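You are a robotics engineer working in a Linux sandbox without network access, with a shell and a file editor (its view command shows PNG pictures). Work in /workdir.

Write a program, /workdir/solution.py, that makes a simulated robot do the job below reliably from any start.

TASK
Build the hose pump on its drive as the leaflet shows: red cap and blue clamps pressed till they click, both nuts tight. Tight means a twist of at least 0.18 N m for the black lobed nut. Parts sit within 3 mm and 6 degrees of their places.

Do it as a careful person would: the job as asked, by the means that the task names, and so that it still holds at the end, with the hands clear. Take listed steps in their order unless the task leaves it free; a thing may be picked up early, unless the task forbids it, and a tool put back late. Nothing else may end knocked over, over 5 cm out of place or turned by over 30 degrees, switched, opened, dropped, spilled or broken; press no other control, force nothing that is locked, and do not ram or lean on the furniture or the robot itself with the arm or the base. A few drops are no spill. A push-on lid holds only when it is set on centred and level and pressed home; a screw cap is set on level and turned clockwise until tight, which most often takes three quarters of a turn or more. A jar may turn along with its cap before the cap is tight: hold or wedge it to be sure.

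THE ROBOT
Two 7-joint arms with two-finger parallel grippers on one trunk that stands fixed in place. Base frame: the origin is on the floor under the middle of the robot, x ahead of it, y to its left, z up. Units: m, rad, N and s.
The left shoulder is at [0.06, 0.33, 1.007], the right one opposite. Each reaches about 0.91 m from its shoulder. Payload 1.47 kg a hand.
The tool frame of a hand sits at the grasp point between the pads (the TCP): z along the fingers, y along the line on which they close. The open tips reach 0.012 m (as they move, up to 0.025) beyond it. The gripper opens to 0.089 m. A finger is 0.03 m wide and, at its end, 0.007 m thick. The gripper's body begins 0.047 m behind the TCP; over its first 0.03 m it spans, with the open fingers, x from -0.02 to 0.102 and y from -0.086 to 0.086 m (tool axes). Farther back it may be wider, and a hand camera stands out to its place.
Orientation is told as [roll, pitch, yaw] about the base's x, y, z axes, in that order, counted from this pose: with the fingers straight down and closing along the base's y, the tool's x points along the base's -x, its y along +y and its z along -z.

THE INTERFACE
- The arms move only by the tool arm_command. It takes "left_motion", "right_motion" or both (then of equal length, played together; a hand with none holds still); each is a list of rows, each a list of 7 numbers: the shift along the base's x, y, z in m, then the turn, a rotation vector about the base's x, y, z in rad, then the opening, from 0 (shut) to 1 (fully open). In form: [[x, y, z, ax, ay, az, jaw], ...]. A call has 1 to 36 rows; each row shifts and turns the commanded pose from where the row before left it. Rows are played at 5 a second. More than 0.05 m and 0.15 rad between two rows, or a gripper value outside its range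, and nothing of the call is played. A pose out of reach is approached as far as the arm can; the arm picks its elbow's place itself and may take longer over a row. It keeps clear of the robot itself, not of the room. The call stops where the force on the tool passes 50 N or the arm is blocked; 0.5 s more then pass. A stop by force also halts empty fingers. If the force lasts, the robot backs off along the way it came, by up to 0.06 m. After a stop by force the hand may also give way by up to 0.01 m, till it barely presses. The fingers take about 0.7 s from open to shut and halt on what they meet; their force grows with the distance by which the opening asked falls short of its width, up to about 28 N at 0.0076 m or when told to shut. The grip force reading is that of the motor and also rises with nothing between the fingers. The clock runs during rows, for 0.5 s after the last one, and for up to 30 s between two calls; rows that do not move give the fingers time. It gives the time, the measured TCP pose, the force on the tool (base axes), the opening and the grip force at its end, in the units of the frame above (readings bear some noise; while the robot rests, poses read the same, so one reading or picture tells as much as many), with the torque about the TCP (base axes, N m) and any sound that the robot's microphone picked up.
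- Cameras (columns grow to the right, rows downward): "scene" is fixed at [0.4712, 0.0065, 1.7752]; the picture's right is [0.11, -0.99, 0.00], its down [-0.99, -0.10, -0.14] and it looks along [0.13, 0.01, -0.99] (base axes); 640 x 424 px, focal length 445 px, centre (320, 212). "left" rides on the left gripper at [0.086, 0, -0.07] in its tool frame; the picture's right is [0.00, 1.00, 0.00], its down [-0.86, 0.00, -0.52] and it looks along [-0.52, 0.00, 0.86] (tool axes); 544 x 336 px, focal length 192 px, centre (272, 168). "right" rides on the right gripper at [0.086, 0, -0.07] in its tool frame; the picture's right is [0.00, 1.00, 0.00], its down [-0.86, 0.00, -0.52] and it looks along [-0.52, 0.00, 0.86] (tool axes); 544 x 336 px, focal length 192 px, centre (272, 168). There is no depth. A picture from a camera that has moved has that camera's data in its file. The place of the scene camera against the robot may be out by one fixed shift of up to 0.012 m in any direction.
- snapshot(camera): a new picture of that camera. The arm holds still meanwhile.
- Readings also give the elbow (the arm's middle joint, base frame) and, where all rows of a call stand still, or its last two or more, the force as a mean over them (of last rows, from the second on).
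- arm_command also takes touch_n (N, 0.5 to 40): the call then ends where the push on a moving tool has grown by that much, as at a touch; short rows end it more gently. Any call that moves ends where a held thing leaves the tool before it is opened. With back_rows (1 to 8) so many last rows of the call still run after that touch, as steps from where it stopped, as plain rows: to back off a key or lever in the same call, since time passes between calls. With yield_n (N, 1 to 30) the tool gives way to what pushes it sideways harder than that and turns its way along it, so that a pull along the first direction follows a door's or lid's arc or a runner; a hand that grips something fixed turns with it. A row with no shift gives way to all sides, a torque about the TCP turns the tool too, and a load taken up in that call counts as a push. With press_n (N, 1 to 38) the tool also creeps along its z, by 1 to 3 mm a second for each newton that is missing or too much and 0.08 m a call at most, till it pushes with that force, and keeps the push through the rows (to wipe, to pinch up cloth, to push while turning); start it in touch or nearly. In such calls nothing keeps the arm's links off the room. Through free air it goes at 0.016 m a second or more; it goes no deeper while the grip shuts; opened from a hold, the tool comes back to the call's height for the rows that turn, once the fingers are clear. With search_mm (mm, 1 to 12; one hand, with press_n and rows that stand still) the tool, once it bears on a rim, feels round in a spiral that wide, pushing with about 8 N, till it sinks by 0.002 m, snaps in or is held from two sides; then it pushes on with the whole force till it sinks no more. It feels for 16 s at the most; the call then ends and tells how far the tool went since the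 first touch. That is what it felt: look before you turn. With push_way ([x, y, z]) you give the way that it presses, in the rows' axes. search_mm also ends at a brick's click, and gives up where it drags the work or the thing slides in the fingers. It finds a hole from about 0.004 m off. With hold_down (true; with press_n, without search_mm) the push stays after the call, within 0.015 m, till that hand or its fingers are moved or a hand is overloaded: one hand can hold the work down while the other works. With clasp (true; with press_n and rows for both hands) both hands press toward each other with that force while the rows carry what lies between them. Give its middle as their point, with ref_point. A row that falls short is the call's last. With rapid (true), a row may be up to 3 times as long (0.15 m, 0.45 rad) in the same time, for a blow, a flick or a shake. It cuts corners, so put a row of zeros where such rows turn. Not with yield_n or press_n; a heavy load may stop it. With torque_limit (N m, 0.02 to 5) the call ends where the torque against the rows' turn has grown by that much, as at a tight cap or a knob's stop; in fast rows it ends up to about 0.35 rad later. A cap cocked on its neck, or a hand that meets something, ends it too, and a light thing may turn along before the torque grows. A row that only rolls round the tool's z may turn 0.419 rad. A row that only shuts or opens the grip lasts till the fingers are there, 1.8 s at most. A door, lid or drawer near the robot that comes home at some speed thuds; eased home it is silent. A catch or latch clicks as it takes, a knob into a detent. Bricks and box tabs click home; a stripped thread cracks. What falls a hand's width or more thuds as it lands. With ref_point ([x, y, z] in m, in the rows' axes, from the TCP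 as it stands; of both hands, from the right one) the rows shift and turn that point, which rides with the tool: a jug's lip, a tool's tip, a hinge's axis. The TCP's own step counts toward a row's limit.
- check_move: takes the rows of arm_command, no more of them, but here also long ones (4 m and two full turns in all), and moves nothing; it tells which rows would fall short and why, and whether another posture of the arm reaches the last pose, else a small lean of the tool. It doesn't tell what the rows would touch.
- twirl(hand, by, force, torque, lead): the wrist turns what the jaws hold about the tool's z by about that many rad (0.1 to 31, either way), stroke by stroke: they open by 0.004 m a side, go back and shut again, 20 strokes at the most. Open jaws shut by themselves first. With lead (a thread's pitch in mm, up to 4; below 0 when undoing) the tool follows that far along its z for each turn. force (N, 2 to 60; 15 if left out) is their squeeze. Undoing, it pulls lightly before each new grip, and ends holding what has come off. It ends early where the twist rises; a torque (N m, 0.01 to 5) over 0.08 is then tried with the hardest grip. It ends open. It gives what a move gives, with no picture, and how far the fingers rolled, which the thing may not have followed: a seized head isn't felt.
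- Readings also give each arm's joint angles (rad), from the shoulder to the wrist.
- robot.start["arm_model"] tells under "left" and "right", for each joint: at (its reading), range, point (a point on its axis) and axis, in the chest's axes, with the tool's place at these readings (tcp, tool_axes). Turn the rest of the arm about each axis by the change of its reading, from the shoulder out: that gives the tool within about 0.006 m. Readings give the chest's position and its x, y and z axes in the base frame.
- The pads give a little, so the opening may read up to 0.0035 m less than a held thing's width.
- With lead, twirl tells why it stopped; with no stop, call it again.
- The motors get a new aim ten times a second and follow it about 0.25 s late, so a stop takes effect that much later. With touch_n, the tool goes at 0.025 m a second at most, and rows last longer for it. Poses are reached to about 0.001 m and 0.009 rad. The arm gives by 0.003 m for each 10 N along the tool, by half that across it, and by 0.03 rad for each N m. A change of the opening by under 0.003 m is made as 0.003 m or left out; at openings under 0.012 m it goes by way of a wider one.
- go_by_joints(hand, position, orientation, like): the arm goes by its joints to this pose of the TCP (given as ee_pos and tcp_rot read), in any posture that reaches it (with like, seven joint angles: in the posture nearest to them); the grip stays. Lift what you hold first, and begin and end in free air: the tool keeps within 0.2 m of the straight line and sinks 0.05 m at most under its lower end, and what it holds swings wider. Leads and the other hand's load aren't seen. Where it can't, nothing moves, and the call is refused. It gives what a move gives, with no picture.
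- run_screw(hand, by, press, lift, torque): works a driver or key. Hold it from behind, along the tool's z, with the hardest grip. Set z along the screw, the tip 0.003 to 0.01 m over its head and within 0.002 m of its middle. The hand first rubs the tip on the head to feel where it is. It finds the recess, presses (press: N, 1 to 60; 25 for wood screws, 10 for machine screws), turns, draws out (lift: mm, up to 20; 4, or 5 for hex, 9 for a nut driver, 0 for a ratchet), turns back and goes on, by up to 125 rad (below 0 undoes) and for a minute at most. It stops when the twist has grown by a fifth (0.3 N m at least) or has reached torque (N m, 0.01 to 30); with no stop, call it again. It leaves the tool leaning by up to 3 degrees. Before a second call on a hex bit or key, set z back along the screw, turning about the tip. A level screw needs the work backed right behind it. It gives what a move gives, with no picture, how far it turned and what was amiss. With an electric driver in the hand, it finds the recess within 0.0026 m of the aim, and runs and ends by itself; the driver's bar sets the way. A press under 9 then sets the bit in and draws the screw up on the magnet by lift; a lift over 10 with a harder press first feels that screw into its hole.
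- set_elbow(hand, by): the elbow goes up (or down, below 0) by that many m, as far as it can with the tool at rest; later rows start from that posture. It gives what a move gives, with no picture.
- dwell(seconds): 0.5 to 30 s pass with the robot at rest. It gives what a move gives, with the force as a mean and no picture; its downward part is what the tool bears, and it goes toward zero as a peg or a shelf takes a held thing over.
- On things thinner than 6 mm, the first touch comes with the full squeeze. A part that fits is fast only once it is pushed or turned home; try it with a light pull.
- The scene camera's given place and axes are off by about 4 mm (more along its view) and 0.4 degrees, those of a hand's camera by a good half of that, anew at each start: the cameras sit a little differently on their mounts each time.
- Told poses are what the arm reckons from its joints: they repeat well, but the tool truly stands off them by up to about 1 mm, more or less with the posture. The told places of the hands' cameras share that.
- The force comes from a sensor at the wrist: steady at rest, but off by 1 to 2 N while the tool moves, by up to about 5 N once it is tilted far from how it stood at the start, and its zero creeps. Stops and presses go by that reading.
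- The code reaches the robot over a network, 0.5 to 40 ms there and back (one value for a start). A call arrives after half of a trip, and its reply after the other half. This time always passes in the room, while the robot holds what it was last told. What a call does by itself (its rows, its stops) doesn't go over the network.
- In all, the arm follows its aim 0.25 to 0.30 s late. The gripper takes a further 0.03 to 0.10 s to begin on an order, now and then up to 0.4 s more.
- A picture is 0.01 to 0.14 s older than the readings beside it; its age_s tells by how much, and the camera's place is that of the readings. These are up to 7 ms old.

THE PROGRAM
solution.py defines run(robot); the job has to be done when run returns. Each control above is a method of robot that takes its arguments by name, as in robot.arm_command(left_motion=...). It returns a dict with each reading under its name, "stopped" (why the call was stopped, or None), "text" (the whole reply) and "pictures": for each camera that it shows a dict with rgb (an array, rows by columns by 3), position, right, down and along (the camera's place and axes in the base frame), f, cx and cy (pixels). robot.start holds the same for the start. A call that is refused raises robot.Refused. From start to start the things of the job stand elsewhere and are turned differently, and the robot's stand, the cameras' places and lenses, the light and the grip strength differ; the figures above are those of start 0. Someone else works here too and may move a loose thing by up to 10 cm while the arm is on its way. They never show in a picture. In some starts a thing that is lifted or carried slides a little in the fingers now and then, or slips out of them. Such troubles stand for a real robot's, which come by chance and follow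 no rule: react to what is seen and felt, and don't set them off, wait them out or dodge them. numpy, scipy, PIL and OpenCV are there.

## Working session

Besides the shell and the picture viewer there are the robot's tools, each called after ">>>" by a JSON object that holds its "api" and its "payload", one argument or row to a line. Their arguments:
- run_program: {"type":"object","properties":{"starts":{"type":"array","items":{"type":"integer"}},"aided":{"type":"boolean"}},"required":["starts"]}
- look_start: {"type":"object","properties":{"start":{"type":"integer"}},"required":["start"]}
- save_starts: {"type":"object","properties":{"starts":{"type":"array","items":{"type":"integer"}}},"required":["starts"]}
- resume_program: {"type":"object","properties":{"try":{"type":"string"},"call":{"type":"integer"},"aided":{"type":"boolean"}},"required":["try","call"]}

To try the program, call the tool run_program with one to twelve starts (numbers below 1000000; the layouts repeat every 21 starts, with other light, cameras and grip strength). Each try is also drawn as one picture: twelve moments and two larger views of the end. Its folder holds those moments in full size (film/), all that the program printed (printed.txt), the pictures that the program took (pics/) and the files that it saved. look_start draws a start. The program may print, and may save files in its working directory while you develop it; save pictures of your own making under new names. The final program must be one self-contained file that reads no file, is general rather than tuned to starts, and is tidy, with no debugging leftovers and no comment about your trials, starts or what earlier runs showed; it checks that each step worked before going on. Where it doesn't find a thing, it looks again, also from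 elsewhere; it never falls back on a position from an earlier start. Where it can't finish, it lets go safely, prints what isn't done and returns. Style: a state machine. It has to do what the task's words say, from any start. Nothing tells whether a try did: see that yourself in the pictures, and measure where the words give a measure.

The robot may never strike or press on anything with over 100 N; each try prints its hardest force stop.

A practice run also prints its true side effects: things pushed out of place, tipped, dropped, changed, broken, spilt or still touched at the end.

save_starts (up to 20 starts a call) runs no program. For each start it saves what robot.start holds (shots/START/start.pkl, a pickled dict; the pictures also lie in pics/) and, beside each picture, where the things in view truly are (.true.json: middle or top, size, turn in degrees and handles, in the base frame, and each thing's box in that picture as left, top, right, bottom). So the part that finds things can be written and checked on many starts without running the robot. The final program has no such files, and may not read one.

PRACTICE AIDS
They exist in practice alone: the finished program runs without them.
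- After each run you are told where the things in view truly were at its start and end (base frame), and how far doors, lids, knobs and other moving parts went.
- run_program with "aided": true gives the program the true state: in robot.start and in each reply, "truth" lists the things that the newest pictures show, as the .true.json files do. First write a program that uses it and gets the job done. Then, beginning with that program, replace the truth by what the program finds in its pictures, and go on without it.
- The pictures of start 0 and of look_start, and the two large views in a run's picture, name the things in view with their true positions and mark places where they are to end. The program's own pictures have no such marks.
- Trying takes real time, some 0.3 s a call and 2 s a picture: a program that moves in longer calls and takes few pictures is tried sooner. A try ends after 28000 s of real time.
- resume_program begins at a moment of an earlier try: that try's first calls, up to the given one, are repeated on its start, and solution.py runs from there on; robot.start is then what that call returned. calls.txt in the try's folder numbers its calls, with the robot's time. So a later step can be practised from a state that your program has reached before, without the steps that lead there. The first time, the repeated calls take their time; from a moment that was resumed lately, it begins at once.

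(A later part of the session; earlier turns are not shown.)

```bash
cd /workdir; cat src/g_plan.py
```

```text
# ---------------------------------------------------------------- the leaflet's steps, and how to grip for them

class Step:
    """One part and its seat, on the drive or on the rotor.

    entry: how far over its seat the part first meets what guides it.
    turns: in how many ways, turned about the upright, it fits there.
    """

    def __init__(self, kind, xy, z, entry, turns, on_rotor=False):
        self.kind, self.entry, self.on_rotor = kind, entry * MM, on_rotor
        lie = Y_UP @ Pose(t=(0, 16.5 * MM, -6 * MM)) if kind is CLAMP else Pose()
        self.seats = [Pose.level(*np.multiply(xy, MM), z * MM, k * FULL / turns) @ lie for k in range(turns)]


STEPS = [Step(ROTOR, (0, 0), DECK + 2, 52.5, 4),
         *(Step(ROLLER, xy, 5, 28, 24, on_rotor=True) for xy in PINS),
         Step(PLATE, (0, 0), 26, 27, 4, on_rotor=True),
         Step(CAP, (0, 0), 103, 9.5, 24),
         *(Step(CLAMP, xy, DECK, 9, 2) for xy in SOCKETS),
         Step(TRACK, (0, 0), DECK, 51.5, 1),
         Step(COVER, (0, 0), DECK + 36, 15.5, 1),
         *(Step(NUT, xy, DECK + 41, 10.5, 24) for xy in STUDS)]
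GAP_TO_TAKE, GAP_TO_LEAVE = 16 * MM, 5 * MM
HOVER = 0.05
TILTS = [0, 10, 20, 30, 38, 45]


class Grip:
    """A way for one arm to hold a thing: the tool's pose for it, and the thing's pose in the tool's frame."""

    def __init__(self, arm, thing, pinch, facing, tilt):
        self.arm, self.kind, self.pinch, self.width = arm, thing.kind, pinch, pinch.width
        self.facing, self.tilt = facing, tilt
        hull, centre = thing.hull, thing.pose(pinch.centre)
        corner = math.copysign(15 * MM, -tilt)
        ahead = corner * max(0.0, 1 - abs(tilt) / (45 * DEG))
        if tilt > 50 * DEG:
            foot = ((hull - centre) @ heading(facing)).max()
            ahead = foot - max(30 * MM * math.cos(tilt) + 3 * MM, 1.25 * foot)
        floor = hull[:, 2].min() + (thing.kind.tips if thing.upright else 1.5 * MM)
        tool = tool_pose(at_height((centre + ahead * heading(facing))[:2], floor), facing, tilt)
        self.tool = tool @ Pose(t=(-corner, 0, -tip_reach(pinch.width)))
        self.held = self.tool.inverse() @ thing.pose

    def renewed(self, thing):
        """The same grip on the thing as it is now known to lie."""
        across = bearing(thing.pose.R @ self.pinch.axis)
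        return Grip(self.arm, thing, self.pinch, self.facing + wrap(across + QUARTER - self.facing, HALF), self.tilt)

    def resembles(self, other):
        return other.arm is self.arm and length(self.tool.turn_to(other.tool)) < 8 * DEG

    def shut_on(self, thing, tool):
        """Notes where the thing lies in the hand once the fingers have pushed it to their middle."""
        held = tool.inverse() @ thing.pose
        centre, across = held(self.pinch.centre), held.R @ self.pinch.axis
        if self.pinch.flat:
            held = held.turned(np.cross(across, Y) * np.sign(across[1]), centre)
        self.held = held.shifted(-Y * centre[1])

    def in_hand(self, tool):
        return Thing(self.kind, tool @ self.held)

    def tool_at(self, pose):
        """The tool's pose when the held thing has this pose."""
        return pose @ self.held.inverse()


class Plan:
    """To take a thing with a grip and bring it to a pose: on the bench, or as the seat of a step."""

    def __init__(self, thing, grip, goal, seat=None):
        self.thing, self.grip, self.goal, self.seat = thing, grip, goal, seat


class Bench:
    """What is known to stand where, and what the arms can do about it."""

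    def __init__(self, left, right):
        self.left, self.right = left, right
        self.front = self.leaflet = self.drive = None
        self.loose, self.built, self.doubted = [], {}, []

    def assembly(self):
        """The drive and the parts on it; these are kept relative to the drive."""
        return [self.drive] + [Thing(step.kind, self.drive.pose @ pose) for step, pose in self.built.items()]

    def things(self, without=None):
        things = [self.leaflet, *(self.assembly() if self.drive else ()), *self.loose]
        return [thing for thing in things if thing is not None and thing is not without]

    def solids(self, without=None):
        return [thing.solid for thing in self.things(without)]

    def points(self, without=None):
        return np.vstack([np.zeros((0, 3))] + [thing.hull for thing in self.things(without)])

    def seat(self, step, index=0):
        return self.drive.pose @ (self.built[STEPS[0]] if step.on_rotor else Pose()) @ step.seats[index]

    def missing(self, *kinds):
        return sum(kind.count for kind in kinds) - sum(thing.kind in kinds for thing in self.things())

    def find_setting(self, view):
        self.front, self.leaflet = find_front(view) or self.front, find_leaflet(view) or self.leaflet

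    def follow_drive(self, view, distance):
        """Whether the view shows the drive, where it was or up to some distance from there."""
        low, high = WORK_LOW, WORK_HIGH
        if self.drive:
            pose, support = fit([view], *self.drive.solid, slack(10, 10, 1, 0, 0, 4), self.solids(without=self.drive),
                                (10, 6, 4, 3, 2, 1.5, 1))
            if support > 0.4:
                self.drive.pose = Pose.level(*pose.t[:2], BENCH_Z, pose.yaw)
                return True
            low, high = np.maximum(low, pose.t[:2] - distance), np.minimum(high, pose.t[:2] + distance)
        found = find_things(view, DRIVE, low, high, [self.leaflet] if self.leaflet else [],
                            [(step.kind.prisms, pose) for step, pose in self.built.items()])
        if found:
            self.drive = self.drive or found[0]
            self.drive.pose = found[0].pose
        return bool(found)

    def observe(self, view, low, high, doubted=()):
        """Brings up to date what lies loose between two corners of the bench."""
        for thing in [thing for thing in self.loose if (low < thing.middle[:2]).all() and (thing.middle[:2] < high).all()]:
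            others = self.solids(without=thing)
            if view.colour(thing, others)[1] > 0.8:
                seen = Thing(thing.kind, *fit([view], *thing.solid, slack(6, 6, 0, 0, 0, 10), others, (5, 3, 2, 1.5, 1, 1)))
                if seen.score * (0.7 + view.colour(seen, others)[0]) > SEEN:
                    thing.pose = seen.pose
                elif view.colour(thing, others)[0] < 0.5 or thing.kind is PLATE:
                    self.loose.remove(thing)
        for kind in PARTS:
            if self.missing(kind):
                found = [thing for thing in find_things(view, kind, low, high, self.things())
                         if all(length(thing.middle - spot) > 0.02 for spot in doubted)]
                self.loose += found[:self.missing(kind)]

    def ease(self, arm, tool, opening, points, need, rise=HOVER):
        """How comfortable a pose is for an arm, in mm of room less penalties; None if it will not do."""
        if not (arm.reaches(tool) and arm.reaches(tool.shifted(UP * rise)) and arm.clears_bench(tool, opening)):
            return None
        room = arm.room(tool, opening, points)
        if room < need:
            return None
        span, _, roll, _, _ = arm.posture(tool)
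        return min(room, 15 * MM) / MM - 0.4 * roll ** 2 - max(0, span - 0.62) / (4 * MM)

    def grips(self, thing, arms, tilts):
        """The grips with which the thing can be taken where it lies, the most comfortable first."""
        points, own, rated_grips = self.points(without=thing), thing.hull, []
        for pinch in thing.kind.pinches:
            across = thing.pose.R @ pinch.axis
            if abs(across[2]) > 0.12:
                continue
            for arm, side, tilt in product(arms, (-1, 1), tilts):
                grip = Grip(arm, thing, pinch, bearing(across) + side * QUARTER, tilt * DEG)
                opening = pinch.width + GAP_TO_TAKE
                ease = self.ease(arm, grip.tool, opening, points, 4 * MM)
                if ease is not None and arm.room(grip.tool, opening, own) > 1 * MM:
                    rated_grips.append((ease - 0.12 * abs(tilt) - 20 * sum(map(grip.resembles, thing.failed)), grip))
        return [grip for _, grip in sorted(rated_grips, key=lambda pair: -pair[0])]

    def building(self, thing, step):
        """A plan that takes the thing straight to its seat, if the left arm can do that."""
        points = self.points(without=thing)
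        for grip in self.grips(thing, [self.left], [0]) if thing.upright else ():
            options = []
            for index in range(len(step.seats)):
                tool = grip.tool_at(self.seat(step, index))
                ease = self.ease(self.left, tool, grip.width + GAP_TO_LEAVE, points, 0.8 * MM, step.entry + 0.01)
                if ease is not None:
                    options.append((ease, index))
            if options:
                index = max(options)[1]
                return Plan(thing, grip, self.seat(step, index), index)
        return None

    def spots(self, thing, arm, reach, keep_free):
        """Free places for the thing that both this arm and the left one can get at, the roomiest first."""
        xy = Chart((0.3, -0.25), (0.8, 0.6), 0.01).xy.reshape(-1, 2)
        radius = thing.kind.radius
        far = length(xy - self.left.shoulder[:2])
        usable = ((self.front.inverse()(at_height(xy, 0.0))[:, 0] > radius + 0.015) & (far > 0.38) & (far < 0.68)
                  & (length(xy - arm.shoulder[:2]) < reach))
        xy = xy[usable]
        room = cKDTree(np.vstack([self.points(without=thing), *self.doubted, *keep_free])[:, :2]).query(xy)[0] - radius
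        worth = np.where(room > 0.015, np.minimum(room, 0.07) - 0.03 * length(xy - thing.middle[:2]), -1)
        for _ in range(8):
            if not len(worth) or worth.max() < -0.5:
                return
            best = xy[worth.argmax()]
            worth[length(xy - best) < 0.045] = -1
            yield best

    def placings(self, thing, grip, stand_up, keep_free=()):
        """Plans that set the thing down with this grip, as it lay or stood up."""
        points, arm, tilt = self.points(without=thing), grip.arm, grip.tilt - QUARTER * stand_up
        if stand_up and not grip.in_hand(tool_pose(grip.tool.t, 0, tilt)).upright:
            return
        for xy in self.spots(thing, arm, 0.7 + 0.2 * max(tilt, 0), keep_free):
            options = []
            for facing in np.arange(0, FULL, 30 * DEG):
                goal = thing.kind.resting(tool_pose(grip.tool.t, facing, tilt).R @ grip.held.R, xy)
                ease = self.ease(arm, grip.tool_at(goal), grip.width + GAP_TO_TAKE, points, 8 * MM)
                if ease is not None:
                    options.append((ease, Plan(thing, grip, goal)))
            yield from (plan for _, plan in sorted(options, key=lambda pair: -pair[0]))

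    def moves(self, thing, stand_up=False, keep_free=()):
        """Plans that take the thing to another place on the bench."""
        for grip in self.grips(thing, [self.left, self.right], [60, 52] if stand_up else TILTS)[:6]:
            yield from self.placings(thing, grip, stand_up, keep_free)

    def route(self, thing, step, depth):
        """The first of at most so many moves, after which the thing can be built in."""
        if depth == 0:
            return self.building(thing, step)
        for stand_up in [False] if thing.upright or depth > 1 else [True]:
            for plan in islice(self.moves(thing, stand_up), 40):
                pose, thing.pose = thing.pose, plan.goal
                follows = self.route(thing, step, depth - 1)
                thing.pose = pose
                if follows:
                    return plan
        return None

    def plan_for(self, step):
        """What to do next for this step."""
        if not self.within_reach(self.drive.pose, 0.69):
            return self.sliding()
        things = sorted((thing for thing in self.loose if thing.kind is step.kind),
                        key=lambda thing: (not thing.upright, length(thing.middle - self.left.shoulder)))
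        plans = (self.route(thing, step, depth) for depth in range(3) for thing in things)
        return next(filter(None, plans), None)

    def within_reach(self, drive, limit):
        """Whether the left arm, fingers down, gets over the studs, the sockets and the track's legs."""
        spots = drive(at_height(np.array(STUDS + SOCKETS + [(49, -30), (-49, -30)]) * MM, 0.0))
        return length((spots - self.left.shoulder)[:, :2]).max() < limit

    def sliding(self):
        """A plan that slides the drive within reach with the least ado, or first clears its way."""
        drive, options = self.drive.pose, []
        for xy in Chart((-0.24, -0.16), (0.01, 0.17), 0.01).xy.reshape(-1, 2):
            shift = at_height(xy, 0.0)
            if not self.within_reach(drive.shifted(shift), 0.675):
                continue
            corners = at_height(DRIVE.prisms[0].loops[0], 0.0)
            if self.front.inverse()(drive(corners) + shift)[:, 0].min() < 0.015:
                continue
            lane = cv2.convexHull(np.float32(np.vstack([drive(corners), drive(corners) + shift])[:, :2]))
            in_way = [thing for thing in self.loose if self.near(lane, thing, shift)]
            options.append((length(shift) + 0.04 * len(in_way), shift, in_way))
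        grips = self.grips(self.drive, [self.left], TILTS)
        for _, shift, in_way in sorted(options, key=lambda option: option[0])[:40]:
            if grips and not in_way:
                return Plan(self.drive, grips[0], drive.shifted(shift))
            lane = [self.drive.hull + shift * share for share in (0.33, 0.67, 1)]
            plans = [next(self.moves(thing, keep_free=lane), None) for thing in in_way]
            if plans and all(plans):
                return plans[0]
        return None

    def near(self, lane, thing, shift):
        """Whether a thing lies in the drive's lane, or would end too close to the drive to be taken."""
        gap = -cv2.pointPolygonTest(lane, tuple(map(float, thing.middle[:2])), True) - thing.kind.radius
        closer = length(thing.middle - self.drive.middle - shift) < length(thing.middle - self.drive.middle)
        return gap < (0.015 if closer else 0.004)
```

```bash
cd /workdir; cat src/h_job.py; cat tmp/x1.py; cat tmp/log.sh; cat tmp/ed.py
```

```text
# ---------------------------------------------------------------- the job, as a state machine

HAND_MOUNT_FREE = slack(3, 3, 3, 0.4, 0.4, 0.4)
SCENE_MOUNT_FREE = slack(8, 8, 3, 0.1, 0.1, 0.3)
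LOOKOUTS = [("left", -30), ("left", 0), ("right", 20), ("right", -5)]
MAX_TRIES = 30
STROKE = 0.05
SEATED = 2.5 * MM
PITCH = 1.5 * MM


class Job:
    """Each state is a method that returns the next state."""

    def __init__(self, robot):
        self.robot = robot
        self.left, self.right = Arm(robot, "left"), Arm(robot, "right")
        self.bench = Bench(self.left, self.right)
        self.scene, self.scene_mount = None, Pose()
        self.plan, self.surveyed, self.unfound, self.tries = None, False, 0, 0

    def run(self, state=None):
        state = state or self.survey
        while state:
            try:
                state = state()
            except (Setback, self.robot.Refused) as setback:
                print(f"Setback: {setback}.")
                self.tries += 1
                state = self.recover if self.tries < MAX_TRIES else self.give_up

    @property
    def step(self):
        return next((step for step in STEPS if step not in self.bench.built), None)

    @property
    def seat(self):
        return self.bench.seat(self.step, self.plan.seat)

    def take_turn(self, arm):
        (self.right if arm is self.left else self.left).park()
        return arm

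    # measuring

    def look_round(self, arm, hover, opening, quarters):
        """Pictures from a pose, with the hand rolled by quarter turns and last unrolled."""
        points = self.bench.points()

        def free(pose, angle):
            return (abs(arm.twist(pose) - angle) < MAX_TWIST
                    and all(arm.room(spun(pose, angle * k / 4), opening, points) > 6 * MM for k in range(1, 5)))

        for rise in np.arange(0, 0.1, 0.02):
            pose = arm.pulled_in(hover.shifted(UP * rise))
            angles = sorted((angle for angle in (-QUARTER, QUARTER, -HALF, HALF) if free(pose, angle)),
                            key=lambda angle: (abs(angle), abs(arm.twist(pose) - angle)))[:quarters]
            if angles:
                break
        angles = sorted(angles, key=abs)[::-1] + [0.0]
        arm.opening = opening
        if pose.lean > 3.1:
            arm.travel(spun(pose, angles[0]))
        else:
            arm.travel(pose)
            arm.spin(angles[0])
        views = [arm.look()]
        for before, angle in zip(angles, angles[1:]):
            arm.spin(angle - before)
            views.append(arm.look())
        return views

    def refine(self, arm, views, thing, lean=0.0):
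        """Fits a thing to several views. The first time, that also shows how the camera sits on this hand."""
        others, guess = self.bench.solids(without=thing), thing.kind.resting(thing.pose.R, thing.middle[:2])
        mount_free = FIXED if arm.calibrated or len(views) < 3 else HAND_MOUNT_FREE
        spreads = (2, 1.5, 1, 1, 1) if arm.calibrated else (6, 4, 3, 2, 1.5, 1, 1, 1)
        thing.pose, thing.score = fit(views, thing.kind.prisms, guess, slack(4, 4, 2, lean, lean, 4), others, spreads,
                                      mount_free=mount_free)
        if mount_free is not FIXED and thing.score > SEEN:
            arm.mount, arm.calibrated = views[0].mount, True
        return thing.score > 0.3

    def locate_drive(self, views):
        """Measures the drive, and the rotor on it, from the left hand."""
        bench = self.bench
        if not (any(bench.follow_drive(view, 0.25) for view in views[::-1])
                and self.refine(self.left, views, bench.drive, lean=0.05)):
            raise Setback("the drive is not where it was")
        if self.step and self.step.on_rotor:
            rotor = bench.drive.pose @ bench.built[STEPS[0]]
            others = [thing.solid for thing in bench.assembly() if thing.kind is not ROTOR]
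            rotor, _ = fit(views, ROTOR.prisms, rotor, slack(0.5, 0.5, 0.3, 0, 0, 4), others)
            bench.built[STEPS[0]] = bench.drive.pose.inverse() @ rotor

    def check_hold(self, views):
        """Measures how the part lies in the fingers."""
        grip = self.plan.grip
        views = [grip.arm.own_view(view) for view in views]
        free = slack(1, 1, 1, 0.5, 1, 2) if grip.kind.radius > 0.03 else slack(1, 1, 0, 0, 0, 0)
        grip.held, _ = fit(views, grip.kind.prisms, grip.held, free)

    def height(self):
        """How far the held part is over its seat."""
        return self.left.pose.t[2] - self.plan.grip.tool_at(self.seat).t[2]

    def seen_seated(self):
        """Whether a picture from between the open fingers shows the part in its seat."""
        view, seat = self.left.look(), self.seat
        pose, support = fit([view], self.step.kind.prisms, seat, slack(0.7, 0.7, 4, 0.5, 0.5, 3), self.bench.solids(),
                            (4, 3, 2, 1.5, 1, 1))
        return support > 0.3 and length(pose.t - seat.t) < SEATED

    # states: finding things

    def survey(self):
        """Clears the scene camera's view and looks for what the parts stand among."""
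        bench = self.bench
        self.left.park()
        self.right.park()
        picture = self.robot.snapshot(camera="scene")["pictures"]["scene"]
        axes = Rotation.from_matrix(np.array([picture["right"], picture["down"], picture["along"]]).T).as_matrix()
        self.scene = View(picture, Pose(axes, picture["position"]), self.scene_mount)
        bench.find_setting(self.scene)
        if bench.follow_drive(self.scene, 1.0):
            return self.measure_drive
        self.scene = None
        return self.search

    def measure_drive(self):
        arm = self.take_turn(self.left)
        over = at_height(self.bench.drive.pose.t[:2], TRAVEL_Z + 0.03)
        hover = tool_pose(over, bearing(over - arm.shoulder))
        self.locate_drive(self.look_round(arm, hover, JAW, 1 if arm.calibrated else 3))
        return self.take_stock if self.scene else self.choose

    def take_stock(self):
        """Corrects the scene camera's place by the measured drive, and finds the parts in its picture."""
        bench, view, self.scene = self.bench, self.scene, None
        _, support = fit([view], *bench.drive.solid, FIXED, bench.solids(without=bench.drive), (6, 4, 3, 2, 1.5, 1),
                         mount_free=SCENE_MOUNT_FREE)
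        if support > SEEN:
            self.scene_mount = view.mount
        view.mount = self.scene_mount
        bench.find_setting(view)
        bench.observe(view, WORK_LOW, WORK_HIGH, bench.doubted)
        return self.search

    def search(self):
        """Looks for whatever is missing with the hands' cameras, from several places."""
        bench = self.bench
        for name, azimuth in LOOKOUTS:
            if bench.drive and not bench.missing(*PARTS):
                break
            arm = self.take_turn(getattr(self, name))
            spot = at_height((arm.shoulder + 0.6 * heading(azimuth * DEG))[:2], 0.96)
            for view in self.look_round(arm, tool_pose(spot, azimuth * DEG), JAW, 3):
                bench.follow_drive(view, 1.0)
                bench.observe(view, spot[:2] - 0.3, spot[:2] + 0.3)
        self.surveyed, self.unfound = True, bench.missing(*PARTS)
        if self.unfound:
            bench.doubted.clear()
        return self.choose

    # states: deciding

    def choose(self):
        bench = self.bench
        self.tries += 1
        if self.tries > MAX_TRIES:
            return self.give_up
        if self.step is None:
            return self.finish
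        if bench.drive is None or bench.front is None:
            raise Setback("the drive or the bench's edge is not to be seen")
        if not self.left.calibrated:
            return self.measure_drive
        if not self.surveyed or bench.missing(*PARTS) > self.unfound:
            return self.survey
        self.plan = bench.plan_for(self.step)
        if self.plan is None:
            raise Setback(f"no way is found to fetch the {self.step.kind.name}")
        return self.approach

    # states: taking and leaving

    def approach(self):
        """Looks at the thing from over it, and checks that the planned grip still fits."""
        plan, bench = self.plan, self.bench
        thing, grip, arm = plan.thing, plan.grip, self.take_turn(plan.grip.arm)
        opening, expected = grip.width + GAP_TO_TAKE, thing.middle
        views = self.look_round(arm, grip.tool.shifted(UP * HOVER), opening, 1 if arm.calibrated else 2)
        if thing is bench.drive:
            self.locate_drive(views)
        else:
            bench.observe(views[-1], expected[:2] - 0.14, expected[:2] + 0.14)
            if thing in bench.loose and not self.refine(arm, views, thing):
                bench.loose.remove(thing)
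            if thing not in bench.loose:
                bench.doubted.append(expected)
                return self.choose
        if length(thing.middle - expected) > 0.015:
            return self.choose
        plan.grip = grip = grip.renewed(thing)
        if not arm.reaches(grip.tool, strain=1) or arm.room(grip.tool, opening, bench.points(without=thing)) < 2 * MM:
            thing.failed.append(grip)
            return self.choose
        return self.grasp

    def grasp(self):
        thing, grip, arm = self.plan.thing, self.plan.grip, self.plan.grip.arm
        thing.failed.append(grip)
        arm.move(arm.pulled_in(grip.tool.shifted(UP * HOVER)), grip.tool.shifted(UP * (HOVER - 0.01)), step=0.02)
        if arm.lower([(arm.pose.t[2] - grip.tool.t[2], 4 * MM)], touch=6):
            raise Setback(f"the fingers met something at the {thing.kind.name}")
        arm.set_jaws(0)
        if abs(arm.width - grip.width) > 3 * MM:
            arm.release(GAP_TO_TAKE)
            raise Setback(f"the fingers missed the {thing.kind.name}")
        thing.failed.clear()
        grip.shut_on(thing, arm.pose)
        if thing is self.bench.drive:
            return self.drag
        arm.load = grip
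        self.bench.loose.remove(thing)
        arm.move(arm.pose.shifted(UP * 0.03), step=0.015)
        return self.set_down if self.plan.seat is None else self.align

    def drag(self):
        """Slides the drive by its shaft, no farther in one stroke than the shaft stays between the pads."""
        arm, drive = self.left, self.bench.drive
        shift = at_height((self.plan.goal.t - drive.pose.t)[:2], 0.0)
        stroke = unit(shift) * min(length(shift) + 0.012, STROKE)
        try:
            arm.move(arm.pose.shifted(stroke), step=5 * MM)
        finally:
            arm.release(GAP_TO_TAKE)
        drive.pose = drive.pose.shifted(0.7 * stroke)
        arm.move(arm.pose.shifted(UP * 0.06), step=0.02)
        return self.measure_drive

    def set_down(self):
        bench, plan = self.bench, self.plan
        thing, grip, arm, goal = plan.thing, plan.grip, plan.grip.arm, plan.goal
        arm.travel(grip.tool_at(goal).shifted(UP * 0.04))
        view = arm.look()
        self.check_hold([view])
        arm.move(grip.tool_at(goal).shifted(UP * 0.038), step=0.01)
        arm.lower([(arm.pose.t[2] - grip.tool_at(goal).t[2] - 8 * MM, 4 * MM), (12 * MM, 1 * MM)], touch=3)
        if arm.pose.t[2] - grip.tool_at(goal).t[2] > 9 * MM:
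            bench.doubted.append(goal.t)
            raise Setback(f"something lies where the {thing.kind.name} was to go")
        thing.pose = thing.kind.resting(goal.R, grip.in_hand(arm.pose).middle[:2])
        bench.loose.append(thing)
        arm.release(GAP_TO_TAKE)
        arm.move(arm.pose.shifted(UP * HOVER), step=0.02)
        return self.choose

    # states: building

    def align(self):
        """Brings the part over its seat, measuring both on the way down."""
        bench, arm, grip, step = self.bench, self.left, self.plan.grip, self.step
        top = max(thing.hull[:, 2].max() for thing in bench.assembly())
        rise = top + 8 * MM - Thing(step.kind, self.seat).hull[:, 2].min()
        views = self.look_round(arm, grip.tool_at(self.seat).shifted(UP * rise), 0, 1)
        self.locate_drive(views)
        self.check_hold(views)
        if not arm.reaches(grip.tool_at(self.seat), strain=1):
            raise Setback(f"the seat of the {step.kind.name} is out of reach")
        for _ in range(2):
            over = grip.tool_at(self.seat).shifted(UP * (step.entry + 5 * MM))
            arm.move(Pose(over.R, at_height(over.t[:2], arm.pose.t[2])), over, step=0.015)
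            views.append(arm.look())
            self.locate_drive(views)
            self.check_hold(views[-1:])
        arm.move(grip.tool_at(self.seat).shifted(UP * (step.entry + 4 * MM)))
        return self.insert

    def insert(self):
        """Lowers the part till it touches; where that is too early, feels round for the way in."""
        arm, step = self.left, self.step
        arm.clicked = False
        arm.lower([(self.height() - step.entry + 4 * MM, 1 * MM), (step.entry - 7 * MM, 3 * MM), (6 * MM, 1 * MM)], touch=5)
        if step.kind is NUT:
            return self.tighten if self.height() < step.entry - 0.7 * MM else self.withdraw
        if self.height() > SEATED:
            arm.play([np.zeros(6)] * 5, press_n=12, search_mm=3)
        if self.height() > SEATED:
            arm.lower([(self.height() + 2 * MM, 2 * MM)], touch=8)
        if self.height() > 2 * SEATED:
            return self.withdraw
        arm.release(GAP_TO_LEAVE)
        if step.kind in (CAP, CLAMP):
            return self.press
        if self.seen_seated():
            return self.leave
        arm.take_again(self.plan.grip)
        return self.withdraw

    def withdraw(self):
        """Lifts a part that did not go in; it is set down and taken anew."""
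        self.left.move(self.left.pose.shifted(UP * (self.step.entry + 0.015 - self.height())), step=0.008)
        raise Setback(f"the {self.step.kind.name} did not go into its seat")

    def press(self):
        """Presses on the part with the shut fingertips, harder each time, till it clicks."""
        arm, part = self.left, Thing(self.step.kind, self.seat)
        over = Pose(self.plan.grip.tool_at(self.seat).R, at_height(part.middle[:2], part.hull[:, 2].max() + 0.035))
        for force in (22, 32, 38, 38):
            if arm.clicked:
                break
            arm.move(Pose(over.R, at_height(arm.pose.t[:2], over.t[2])), step=0.01)
            arm.move(over, step=0.01)
            arm.set_jaws(0)
            if arm.lower([(0.014, 1.5 * MM)], touch=3):
                arm.play([np.zeros(6)] * 15, press_n=force, yield_n=4)
        return self.leave if arm.clicked else self.give_up

    def tighten(self):
        """Runs the nut down its stud till the twist rises; asks for less twist if the pads slip on it."""
        arm, torques = self.left, [0.26, 0.23, 0.2]
        arm.load = None
        while torques:
            to_go = max(self.height(), 0) / PITCH * FULL
            reply = arm.note(self.robot.twirl(hand="left", by=min(to_go + 6, 31), force=15, torque=torques[0],
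                                              lead=PITCH / MM))
            arm.opening = arm.width
            if reply["stopped"] and self.seen_seated():
                return self.leave
            if reply["stopped"] or self.height() < -1 * MM:
                del torques[0]
        return self.give_up

    def leave(self):
        bench, arm = self.bench, self.left
        bench.built[self.step] = bench.drive.pose.inverse() @ self.seat
        self.tries = 0
        arm.move(arm.pose.shifted(UP * 0.06), step=0.015)
        return self.choose

    # states: troubles and the end

    def recover(self):
        """Gets the hands clear, sets down what they hold, and looks at everything again."""
        self.surveyed = False
        for arm in (self.left, self.right):
            if not arm.parked:
                arm.move(arm.overhead(arm.pose), step=0.02)
            if arm.load:
                self.plan = next(self.bench.placings(self.plan.thing, arm.load, False), None)
                if self.plan is None:
                    raise Setback("there is no room to set the part down")
                return self.set_down
        return self.survey

    def give_up(self):
        with suppress(Setback, self.robot.Refused):
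            if self.recover() == self.set_down:
                self.set_down()
        with suppress(Setback, self.robot.Refused):
            self.finish()
        print("Not done:", ", ".join(step.kind.name for step in STEPS if step not in self.bench.built))

    def finish(self):
        self.left.park()
        self.right.park()


def run(robot):
    Job(robot).run()
TK={'pump drive':DRIVE,'cream pump track':TRACK,'black pump rotor':ROTOR,'orange roller':ROLLER,'silver rotor plate':PLATE,'clear pump cover':COVER,'red rotor cap':CAP,'blue tube clamp':CLAMP,'black lobed nut':NUT}
def true_of(rob,thing):
    c=[t for t in (rob.truth or []) if TK.get(t['name']) is thing.kind]
    h=thing.hull; m=(h.min(0)+h.max(0))/2
    if not c: return None,None
    t=min(c,key=lambda t:length(np.array(t['centre'])-m)); return np.array(t['centre'])-m,t
def tstr(rob,thing,R=np.eye(3)):
    d,t=true_of(rob,thing)
    return '' if d is None else f"TRUE{np.round(d@R*1000,1)} tilt {t['tilt']}"
_ld=Job.locate_drive
def ld(self,views):
    b=self.bench; p=b.drive.pose; _ld(self,views); d=b.drive
    if length(p.t-d.pose.t)>1*MM or d.score<0.6: print('      drive',show(d.pose),f'{d.score:.2f} moved',delta(p,d.pose),tstr(self.robot,d))
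Job.locate_drive=ld
_rf=Job.refine
def rf(self,arm,views,thing,lean=0.0):
    c=arm.calibrated; p=thing.pose; r=_rf(self,arm,views,thing,lean)
    if thing.kind is not DRIVE: print('      refine',show(thing.pose),f'{thing.score:.2f}',tstr(self.robot,thing))
    if arm.calibrated and not c: print('      mount',delta(Pose(),arm.mount))
    return r
Job.refine=rf
_ch=Job.check_hold
def ch(self,views):
    g=self.plan.grip; h=g.held
    v=g.arm.own_view(views[-1])
    p,s=fit([v],g.kind.prisms,h,slack(3,1,4,1,5,3),(),(4,3,2,1.5,1,1))
    before=tstr(self.robot,g.in_hand(g.arm.pose),g.arm.pose.R)
    _ch(self,views)
    print('      hold',(g.held.t-h.t)*1000,'free',delta(h,p)+f'{s:.2f}',before)
Job.check_hold=ch
_ss=Job.seen_seated
def ss(self):
    view, seat = self.left.look(), self.seat
    pose, support = fit([view], self.step.kind.prisms, seat, slack(0.7, 0.7, 4, 0.5, 0.5, 3), self.bench.solids(), (4, 3, 2, 1.5, 1, 1))
    print('      seated',delta(seat,pose),f'{support:.2f} height {self.height()*1000:.1f}',tstr(self.robot,Thing(self.step.kind,seat)))
    return support > 0.3 and length(pose.t - seat.t) < SEATED
Job.seen_seated=ss
_pl=Arm.play
def pl(self,rows,**o):
    r=_pl(self,rows,**o); j=self.robot.job
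    if o and j.dev_state=='insert': print('      off seat',delta(j.plan.grip.tool_at(j.seat),self.pose))
    return r
Arm.play=pl
_ob=Bench.observe
def ob(self,view,low,high,doubted=()):
    was={t:t.pose for t in self.loose}; _ob(self,view,low,high,doubted)
    out=[f'lost {t.kind.name}{show(p)}' for t,p in was.items() if t not in self.loose]+[f'new {t.kind.name}{show(t.pose)}{t.score:.2f}' for t in self.loose if t not in was and was]+[f'moved {t.kind.name}{delta(was[t],t.pose)}' for t in self.loose if t in was and length(was[t].t-t.pose.t)>8*MM]
    if out or self.missing(*PARTS): print('      observe',*out,'missing',[k.name for k in PARTS if self.missing(k)])
Bench.observe=ob
#!/bin/bash
# log.sh RUN START [from] [to] : condensed log
sed -e 's/stops so far: [0-9]*, the hardest at [0-9]* N//' -e 's/; the commanded pose.*//' -e "s/'hand': 'left', //" -e 's/np.float64//' runs/$(printf %03d $1)_start$2/printed.txt | grep -v go_by_joints | cut -c1-200 | sed -n "${3:-1},${4:-\$}p"
def sub(p,*pairs):
    p='/workdir/'+p; s=open(p).read()
    for a,b in pairs:
        assert s.count(a)==1,(a,s.count(a))
        s=s.replace(a,b)
    open(p,'w').write(s)
```

```bash
cd /workdir; ls runs | tail -20; tmp/log.sh 20 2 | grep -v '^#.*\(grasp\|leave\)' | cut -c1-170 | sed -n 1,130p
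```

```text
009_start15
010_start10
011_start10
012_start10
012_start14
012_start17
012_start29
012_start3
013_start10
014_start10
015_start10
016_start10
017_start10
018_start10
019_start13
019_start16
020_start0
020_start1
020_start2
020_start4
#0 call 0 t=0 survey 
#1 call 3 t=8 measure_drive 
      mount [[-1.49 -0.29 -0.94] [0.18 0.25 0.19]]
      drive (693.1 123.0 739.9 y90.9) 0.75 moved [[ 5.02  4.36 -0.14] [ 0.01 -0.   -0.01]] TRUE[-0.  -0.1 -0.1] tilt 0
#2 call 9 t=25 take_stock 
#3 call 9 t=25 search 
#5 call 9 t=25 approach drive (693.1 123.0 739.9 y90.9) left tilt 0 twist 19 -> (653.1 183.0 739.9 y90.9)
   [15] 44s l 10 {'touch_n': 6} p=[693.1 123.4 830. ] F=[-0.1  0.   0.2] Tz=0.01 w=23.5 
#7 call 16 t=46 drag 
#8 call 19 t=52 measure_drive 
      drive (668.7 157.2 740.0 y89.5) 0.75 moved [[-4.96  5.15 -0.04] [ 0.02 -0.02 -1.43]] TRUE[ 0.3 -0.2 -0.3] tilt 0
#10 call 23 t=58 approach drive (668.7 157.2 740.0 y89.5) left tilt 0 twist 15 -> (648.7 177.2 740.0 y89.5)
   [29] 68s l 10 {'touch_n': 6} p=[668.5 157.5 829.3] F=[0.1 0.  0. ] Tz=0.00 w=23.5 
#12 call 30 t=69 drag 
#13 call 33 t=76 measure_drive 
      drive (644.4 178.3 739.8 y88.2) 0.75 moved [[-4.36  1.07 -0.41] [-0.02  0.02 -1.29]] TRUE[ 0.7 -0.2 -0. ] tilt 0
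#15 call 37 t=82 approach rotor (569.0 487.8 740.0 y13.7) left tilt 0 twist -4 -> seat
      refine (567.7 487.1 739.9 y13.4) 0.68 TRUE[ 0.3 -0.2 -0.5] tilt 0
   [43] 93s l 10 {'touch_n': 6} p=[568.1 487.3 773.5] F=[ 0.  -0.1  0.2] Tz=0.01 w=34.0 
#17 call 45 t=96 align 
      hold [ 0.03  0.1  -0.38] free [[ 0.14  0.11 -0.42] [-0.   -0.17  0.68]]0.57 TRUE[-0.2 -0.1 -0.2] tilt 0
      hold [ 0.12 -0.01 -0.03] free [[ 0.15  0.   -0.04] [-0.12 -0.06  0.27]]0.57 TRUE[0.3 0.2 0.2] tilt 0
      hold [-0.01 -0.   -0.02] free [[ 0.   -0.01 -0.05] [-0.08  0.26  0.36]]0.56 TRUE[0.2 0.4 0.7] tilt 0
#18 call 54 t=107 insert 
   [55] 114s l 31 {'touch_n': 5} p=[644.2 177.7 833. ] F=[-1.4  0.4  3.7] Tz=0.01 w=18.0 
      off seat [[-0.05 -0.33  0.02] [-0.08 -0.34 -0.09]]
      seated [[ 0.09 -0.27 -0.07] [-0.08  0.11  0.14]] 0.54 height 0.0 TRUE[-0.2 -0.  -0.7] tilt 0
#21 call 58 t=118 approach roller (528.4 155.0 740.0 y1.7) left tilt 0 twist -8 -> seat
      refine (528.2 155.4 741.0 y1.0) 0.78 TRUE[ 0.8  0.6 -0.6] tilt 0
   [64] 128s l 11 {'touch_n': 6} p=[527.8 155.8 771.2] F=[ 0.2 -0.2  0. ] Tz=0.01 w=36.0 
#23 call 66 t=131 align 
      hold [-0.26  0.26 -0.  ] free [[ 0.96  0.03 -0.65] [0.01 1.19 0.1 ]]0.55 TRUE[ 0.3 -0.3  0.4] tilt 0
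      hold [ 0.2  -0.16 -0.  ] free [[ 0.61 -0.26 -0.2 ] [0.22 0.85 0.03]]0.54 TRUE[ 0.6 -0.   0.1] tilt 0
      hold [ 0.02 -0.05 -0.  ] free [[ 0.49 -0.14 -0.25] [0.21 0.87 0.12]]0.55 TRUE[0.3 0.1 0.4] tilt 0
#24 call 75 t=141 insert 
   [76] 146s l 22 {'touch_n': 5} p=[665.6 196.8 835.8] F=[0.2 0.9 4.2] Tz=0.00 w=19.2 
      off seat [[ 0.69 -0.5   0.62] [0.08 0.32 0.42]]
      seated [[ 0.84 -0.13  1.84] [ 0.1  -0.05  0.14]] 0.41 height 0.6 TRUE[ 0.7 -0.4  0.5] tilt 0
#27 call 79 t=150 approach roller (543.2 90.8 740.0 y2.7) left tilt 0 twist -151 -> seat
      refine (544.4 91.7 740.4 y2.7) 0.76 TRUE[-0.4 -0.7 -0. ] tilt 0
   [85] 162s l 11 {'touch_n': 6} p=[544.5  92.1 769.6] F=[ 0.2 -0.1  0.1] Tz=0.00 w=35.2 
#29 call 87 t=164 align 
      hold [-0.87  0.13 -0.  ] free [[-0.33  0.05 -0.29] [ 0.62  1.37 -0.47]]0.68 TRUE[ 0.2 -0.2  0. ] tilt 0
      hold [-0.15  0.1  -0.  ] free [[ 0.42 -0.02 -0.24] [ 0.49  1.22 -0.28]]0.67 TRUE[0.6 0.  0.1] tilt 0
      hold [ 0.01 -0.02 -0.  ] free [[ 0.69 -0.2  -0.31] [ 0.69  1.35 -0.43]]0.68 TRUE[ 1. -0.  0.] tilt 0
#30 call 97 t=180 insert 
   [98] 182s l 21 {'touch_n': 5} p=[625.3 199.4 860.1] F=[-0.1  0.   0. ] Tz=0.01 w=20.0 TOUCH 10
      off seat [[-0.08  0.56 25.9 ] [-0.02 -0.06  0.05]]
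   [99] 191s l 5 {'press_n': 12, 'search_mm': 3} p=[622.6 198.4 834.3] F=[ 0.  -0.1  1.2] Tz=0.01 w=20.0 the left tool went since the first touch: [-0.0028, -0.001, -0.00
      off seat [[-2.78 -0.44  0.1 ] [-0.17 -0.58 -0.46]]
      seated [[-1.25 -1.5   1.56] [ 0.05 -0.18 -0.05]] 0.64 height 0.0 TRUE[-1.7 -1.4  0.4] tilt 0
#31 call 102 t=193 withdraw 
Setback: the roller did not go into its seat.
#32 call 103 t=195 recover 
#33 call 104 t=197 set_down 
      hold [ 0.   -0.05 -0.  ] free [[ 0.79 -0.07 -0.67] [ 0.1   0.45 -0.01]]0.64 TRUE[ 1.2 -0.5 -0.8] tilt 1
   [108] 205s l 20 {'touch_n': 3} p=[501.3 159.8 768.9] F=[-0.1  0.1  0.4] Tz=0.01 w=20.0 TOUCH 19
#35 call 110 t=208 survey 
#36 call 112 t=214 measure_drive 
#37 call 116 t=225 take_stock 
#38 call 116 t=225 search 
#40 call 116 t=225 approach roller (501.6 159.5 740.0 y150.9) left tilt 0 twist -8 -> seat
      refine (501.5 159.3 740.9 y149.8) 0.77 TRUE[ 0.4 -0.3 -0.5] tilt 0
   [122] 240s l 10 {'touch_n': 6} p=[501.  159.3 771.3] F=[ 0.  -0.1 -0.2] Tz=0.01 w=35.2 
#42 call 124 t=243 align 
      hold [-0.39  0.07  0.  ] free [[-0.31  0.07  0.13] [ 0.41  1.16 -0.11]]0.66 TRUE[0.1 0.2 0.2] tilt 0
      hold [-0.07  0.08  0.  ] free [[0.01 0.03 0.17] [ 0.34  0.98 -0.15]]0.64 TRUE[0.9 0.5 0.9] tilt 0
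      hold [ 0.01 -0.01  0.  ] free [[ 0.07 -0.06  0.2 ] [ 0.26  0.99 -0.1 ]]0.65 TRUE[0.9 0.4 0.2] tilt 0
#43 call 133 t=254 insert 
   [134] 259s l 22 {'touch_n': 5} p=[623.3 198.2 836.7] F=[0.1 0.3 0.3] Tz=0.01 w=20.0 TOUCH 21
      off seat [[-0.31 -0.23  1.3 ] [ 0.61 -0.17 -0.49]]
      seated [[-0.01 -0.21  1.42] [-0.13 -0.12  0.04]] 0.67 height 1.3 TRUE[ 0.4 -0.2  0.6] tilt 0
#46 call 137 t=262 approach roller (556.3 -56.3 740.0 y4.6) left tilt 0 twist -2 -> seat
      observe lost roller(556.3 -56.3 740.0 y4.6) new roller(586.0 22.7 740.0 y-4.9)0.64 missing []
#48 call 141 t=269 approach roller (586.0 22.7 740.0 y-4.9) left tilt 0 twist -35 -> seat
      refine (586.0 21.1 741.0 y-5.1) 0.77 TRUE[ 0.  -0.1 -0.7] tilt 0
   [147] 280s l 10 {'touch_n': 6} p=[584.7  21.3 771.1] F=[ 0.   0.1 -0.4] Tz=0.01 w=36.0 
#50 call 149 t=283 align 
      hold [-0.53  0.2   0.  ] free [[-0.51  0.01  0.19] [0.08 0.22 0.11]]0.57 TRUE[ 0.7 -0.2  0.1] tilt 0
      hold [ 0.17 -0.14  0.  ] free [[-0.1  -0.09  0.37] [-0.05  0.53  0.27]]0.54 TRUE[0.9 0.1 0.5] tilt 0
      hold [0.03 0.02 0.  ] free [[-0.11  0.01  0.25] [0.08 0.6  0.25]]0.55 TRUE[ 0.9 -0.2  0.7] tilt 0
#51 call 158 t=293 insert 
   [159] 298s l 22 {'touch_n': 5} p=[623.9 157.7 836.3] F=[-0.1 -0.2  0.1] Tz=0.02 w=20.0 TOUCH 22
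      off seat [[-0.1   0.74  1.31] [-0.18 -0.04  0.06]]
      seated [[-0.23  0.41  0.87] [-0.05 -0.11 -0.04]] 0.46 height 1.2 TRUE[0.7 0.9 0.6] tilt 0
#54 call 162 t=302 approach roller (617.5 -29.6 740.0 y3.1) left tilt 0 twist 6 -> seat
      refine (617.4 -29.6 740.7 y2.6) 0.79 TRUE[ 0.6 -0.4 -0.4] tilt 0
   [168] 314s l 10 {'touch_n': 6} p=[617.  -29.5 770.9] F=[ 0.1 -0.2 -0.1] Tz=0.02 w=36.0 
#56 call 170 t=317 align 
      hold [-0.96  0.07 -0.  ] free [[ 0.44  0.17 -0.89] [-0.1   1.87  0.19]]0.60 TRUE[-0.5  0.4  0.8] tilt 0
      hold [-0.06  0.03 -0.  ] free [[ 0.92  0.05 -0.54] [ 0.04  1.64 -0.  ]]0.56 TRUE[ 0.5 -0.1  0.2] tilt 0
      hold [-0.04 -0.01 -0.  ] free [[ 0.86  0.04 -0.43] [-0.06  1.72  0.02]]0.59 TRUE[ 0.6 -0.   0.3] tilt 0
#57 call 179 t=328 insert 
   [180] 333s l 21 {'touch_n': 5} p=[665.9 157.7 836.3] F=[-0.1 -0.3  0.2] Tz=0.02 w=19.5 TOUCH 21
      off seat [[-0.07  0.26  0.82] [-0.4   0.03  0.16]]
      seated [[ 0.62 -0.34  1.78] [-0.04 -0.05  0.36]] 0.43 height 0.8 TRUE[0.9 0.2 0.4] tilt 0
#60 call 183 t=336 approach plate (534.8 377.6 740.0 y29.0) left tilt 0 twist -22 -> seat
      refine (533.5 378.4 741.3 y29.1) 0.82 TRUE[ 0.5 -0.5 -0.3] tilt 0
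   [189] 348s l 10 {'touch_n': 6} p=[533.5 378.1 772.4] F=[-0.2 -0.3 -0.5] Tz=0.02 w=37.5 
#62 call 191 t=351 align 
      hold [ 0.05  0.11 -0.08] free [[-0.37  0.11  0.22] [ 0.35 -0.04  0.15]]0.65 TRUE[ 0.3 -0.3  0.6] tilt 0
      hold [-0.42  0.03  0.31] free [[-0.46  0.02  0.35] [ 0.25 -0.27  0.03]]0.65 TRUE[ 0.6 -0.4  0.3] tilt 0
      hold [ 0.02  0.01 -0.03] free [[ 0.08  0.02 -0.07] [0.05 0.08 0.03]]0.65 TRUE[ 0.3 -0.5  0.3] tilt 0
#63 call 200 t=361 insert 
   [201] 366s l 21 {'touch_n': 5} p=[644.4 178.1 858. ] F=[-0.3 -0.4  0. ] Tz=0.02 w=21.5 TOUCH 21
      off seat [[-0.53  0.23  1.51] [0.04 0.05 0.16]]
      seated [[-0.12 -0.33  2.06] [-0.3  -0.03  0.78]] 0.58 height 1.5 TRUE[0.7 0.2 0.8] tilt 0
#66 call 204 t=369 approach cap (584.2 68.3 740.0 y5.7) left tilt 0 twist -73 -> seat
      refine (584.5 67.2 740.3 y5.7) 0.66 TRUE[ 0.5 -0.2  0.2] tilt 0
   [210] 378s l 10 {'touch_n': 6} p=[584.6  67.2 768.2] F=[ 0.2  0.  -0.4] Tz=0.02 w=32.8 
#68 call 212 t=381 align 
      hold [-0.51  0.15 -0.  ] free [[-0.26  0.1   0.16] [-0.08  6.34  0.21]]0.57 TRUE[ 0.8 -0.5 -0.2] tilt 0
      hold [-0.01 -0.07  0.  ] free [[ 0.15 -0.04  0.25] [-0.05  6.42  0.17]]0.57 TRUE[0.7 0.3 0. ] tilt 0
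      hold [-0.    0.01  0.  ] free [[0.19 0.03 0.22] [-0.09  6.18  0.22]]0.57 TRUE[ 1.   0.1 -0.3] tilt 0
#69 call 221 t=394 insert 
   [222] 397s l 15 {'touch_n': 5} p=[645.  177.9 878.5] F=[ 0.1 -0.2 -0.5] Tz=0.02 w=16.5 TOUCH 10
      off seat [[0.08 0.17 7.62] [ 0.31  0.28 -0.09]]
   [223] 404s l 5 {'press_n': 12, 'search_mm': 3} p=[643.9 177.8 871.2] F=[0.4 0.1 0.1] Tz=0.04 w=16.5 the left tool went since the first touch: [-0.001, 0.0002, -0.0011]
      off seat [[-1.02  0.07  0.32] [-0.19 -1.6   0.2 ]]
#70 call 224 t=405 press 
#73 call 225 t=407 approach clamp (454.3 67.1 740.0 y-158.1) right tilt 60 twist 68 -> (460.0 64.0 756.3 y180.0)
      refine (454.8 68.3 738.6 y-157.6) 0.69 TRUE[ 1.3 -2.2  1.4] tilt 90
      mount [[ 1.14 -1.74 -2.35] [-0.16  0.06  0.01]]
   [237] 433s r 10 {'touch_n': 6} p=[460.9  51.8 765.9] F=[ 1.2 -0.3 -0.1] Tz=0.13 w=40.5 
#75 call 239 t=436 set_down 
      hold [ 0.13 -0.15  0.  ] free [[-1.92 -0.27  2.52] [-0.14 -0.21  0.66]]0.66 TRUE[-0.5  0.3 -0.5] tilt 0
   [243] 449s r 20 {'touch_n': 3} p=[460.6  92.  773.6] F=[-0.2 -0.2  0.5] Tz=-0.01 w=24.0 TOUCH 20
#77 call 245 t=452 approach clamp (460.3 64.8 756.3 y180.0) left tilt 0 twist 33 -> seat
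      refine (460.8 64.5 757.4 y179.4) 0.72 TRUE[ 0.1 -0.5 -0.4] tilt 0
   [252] 471s l 10 {'touch_n': 6} p=[461.   69.9 780.8] F=[ 0.3  0.1 -0.7] Tz=0.01 w=27.5 
```

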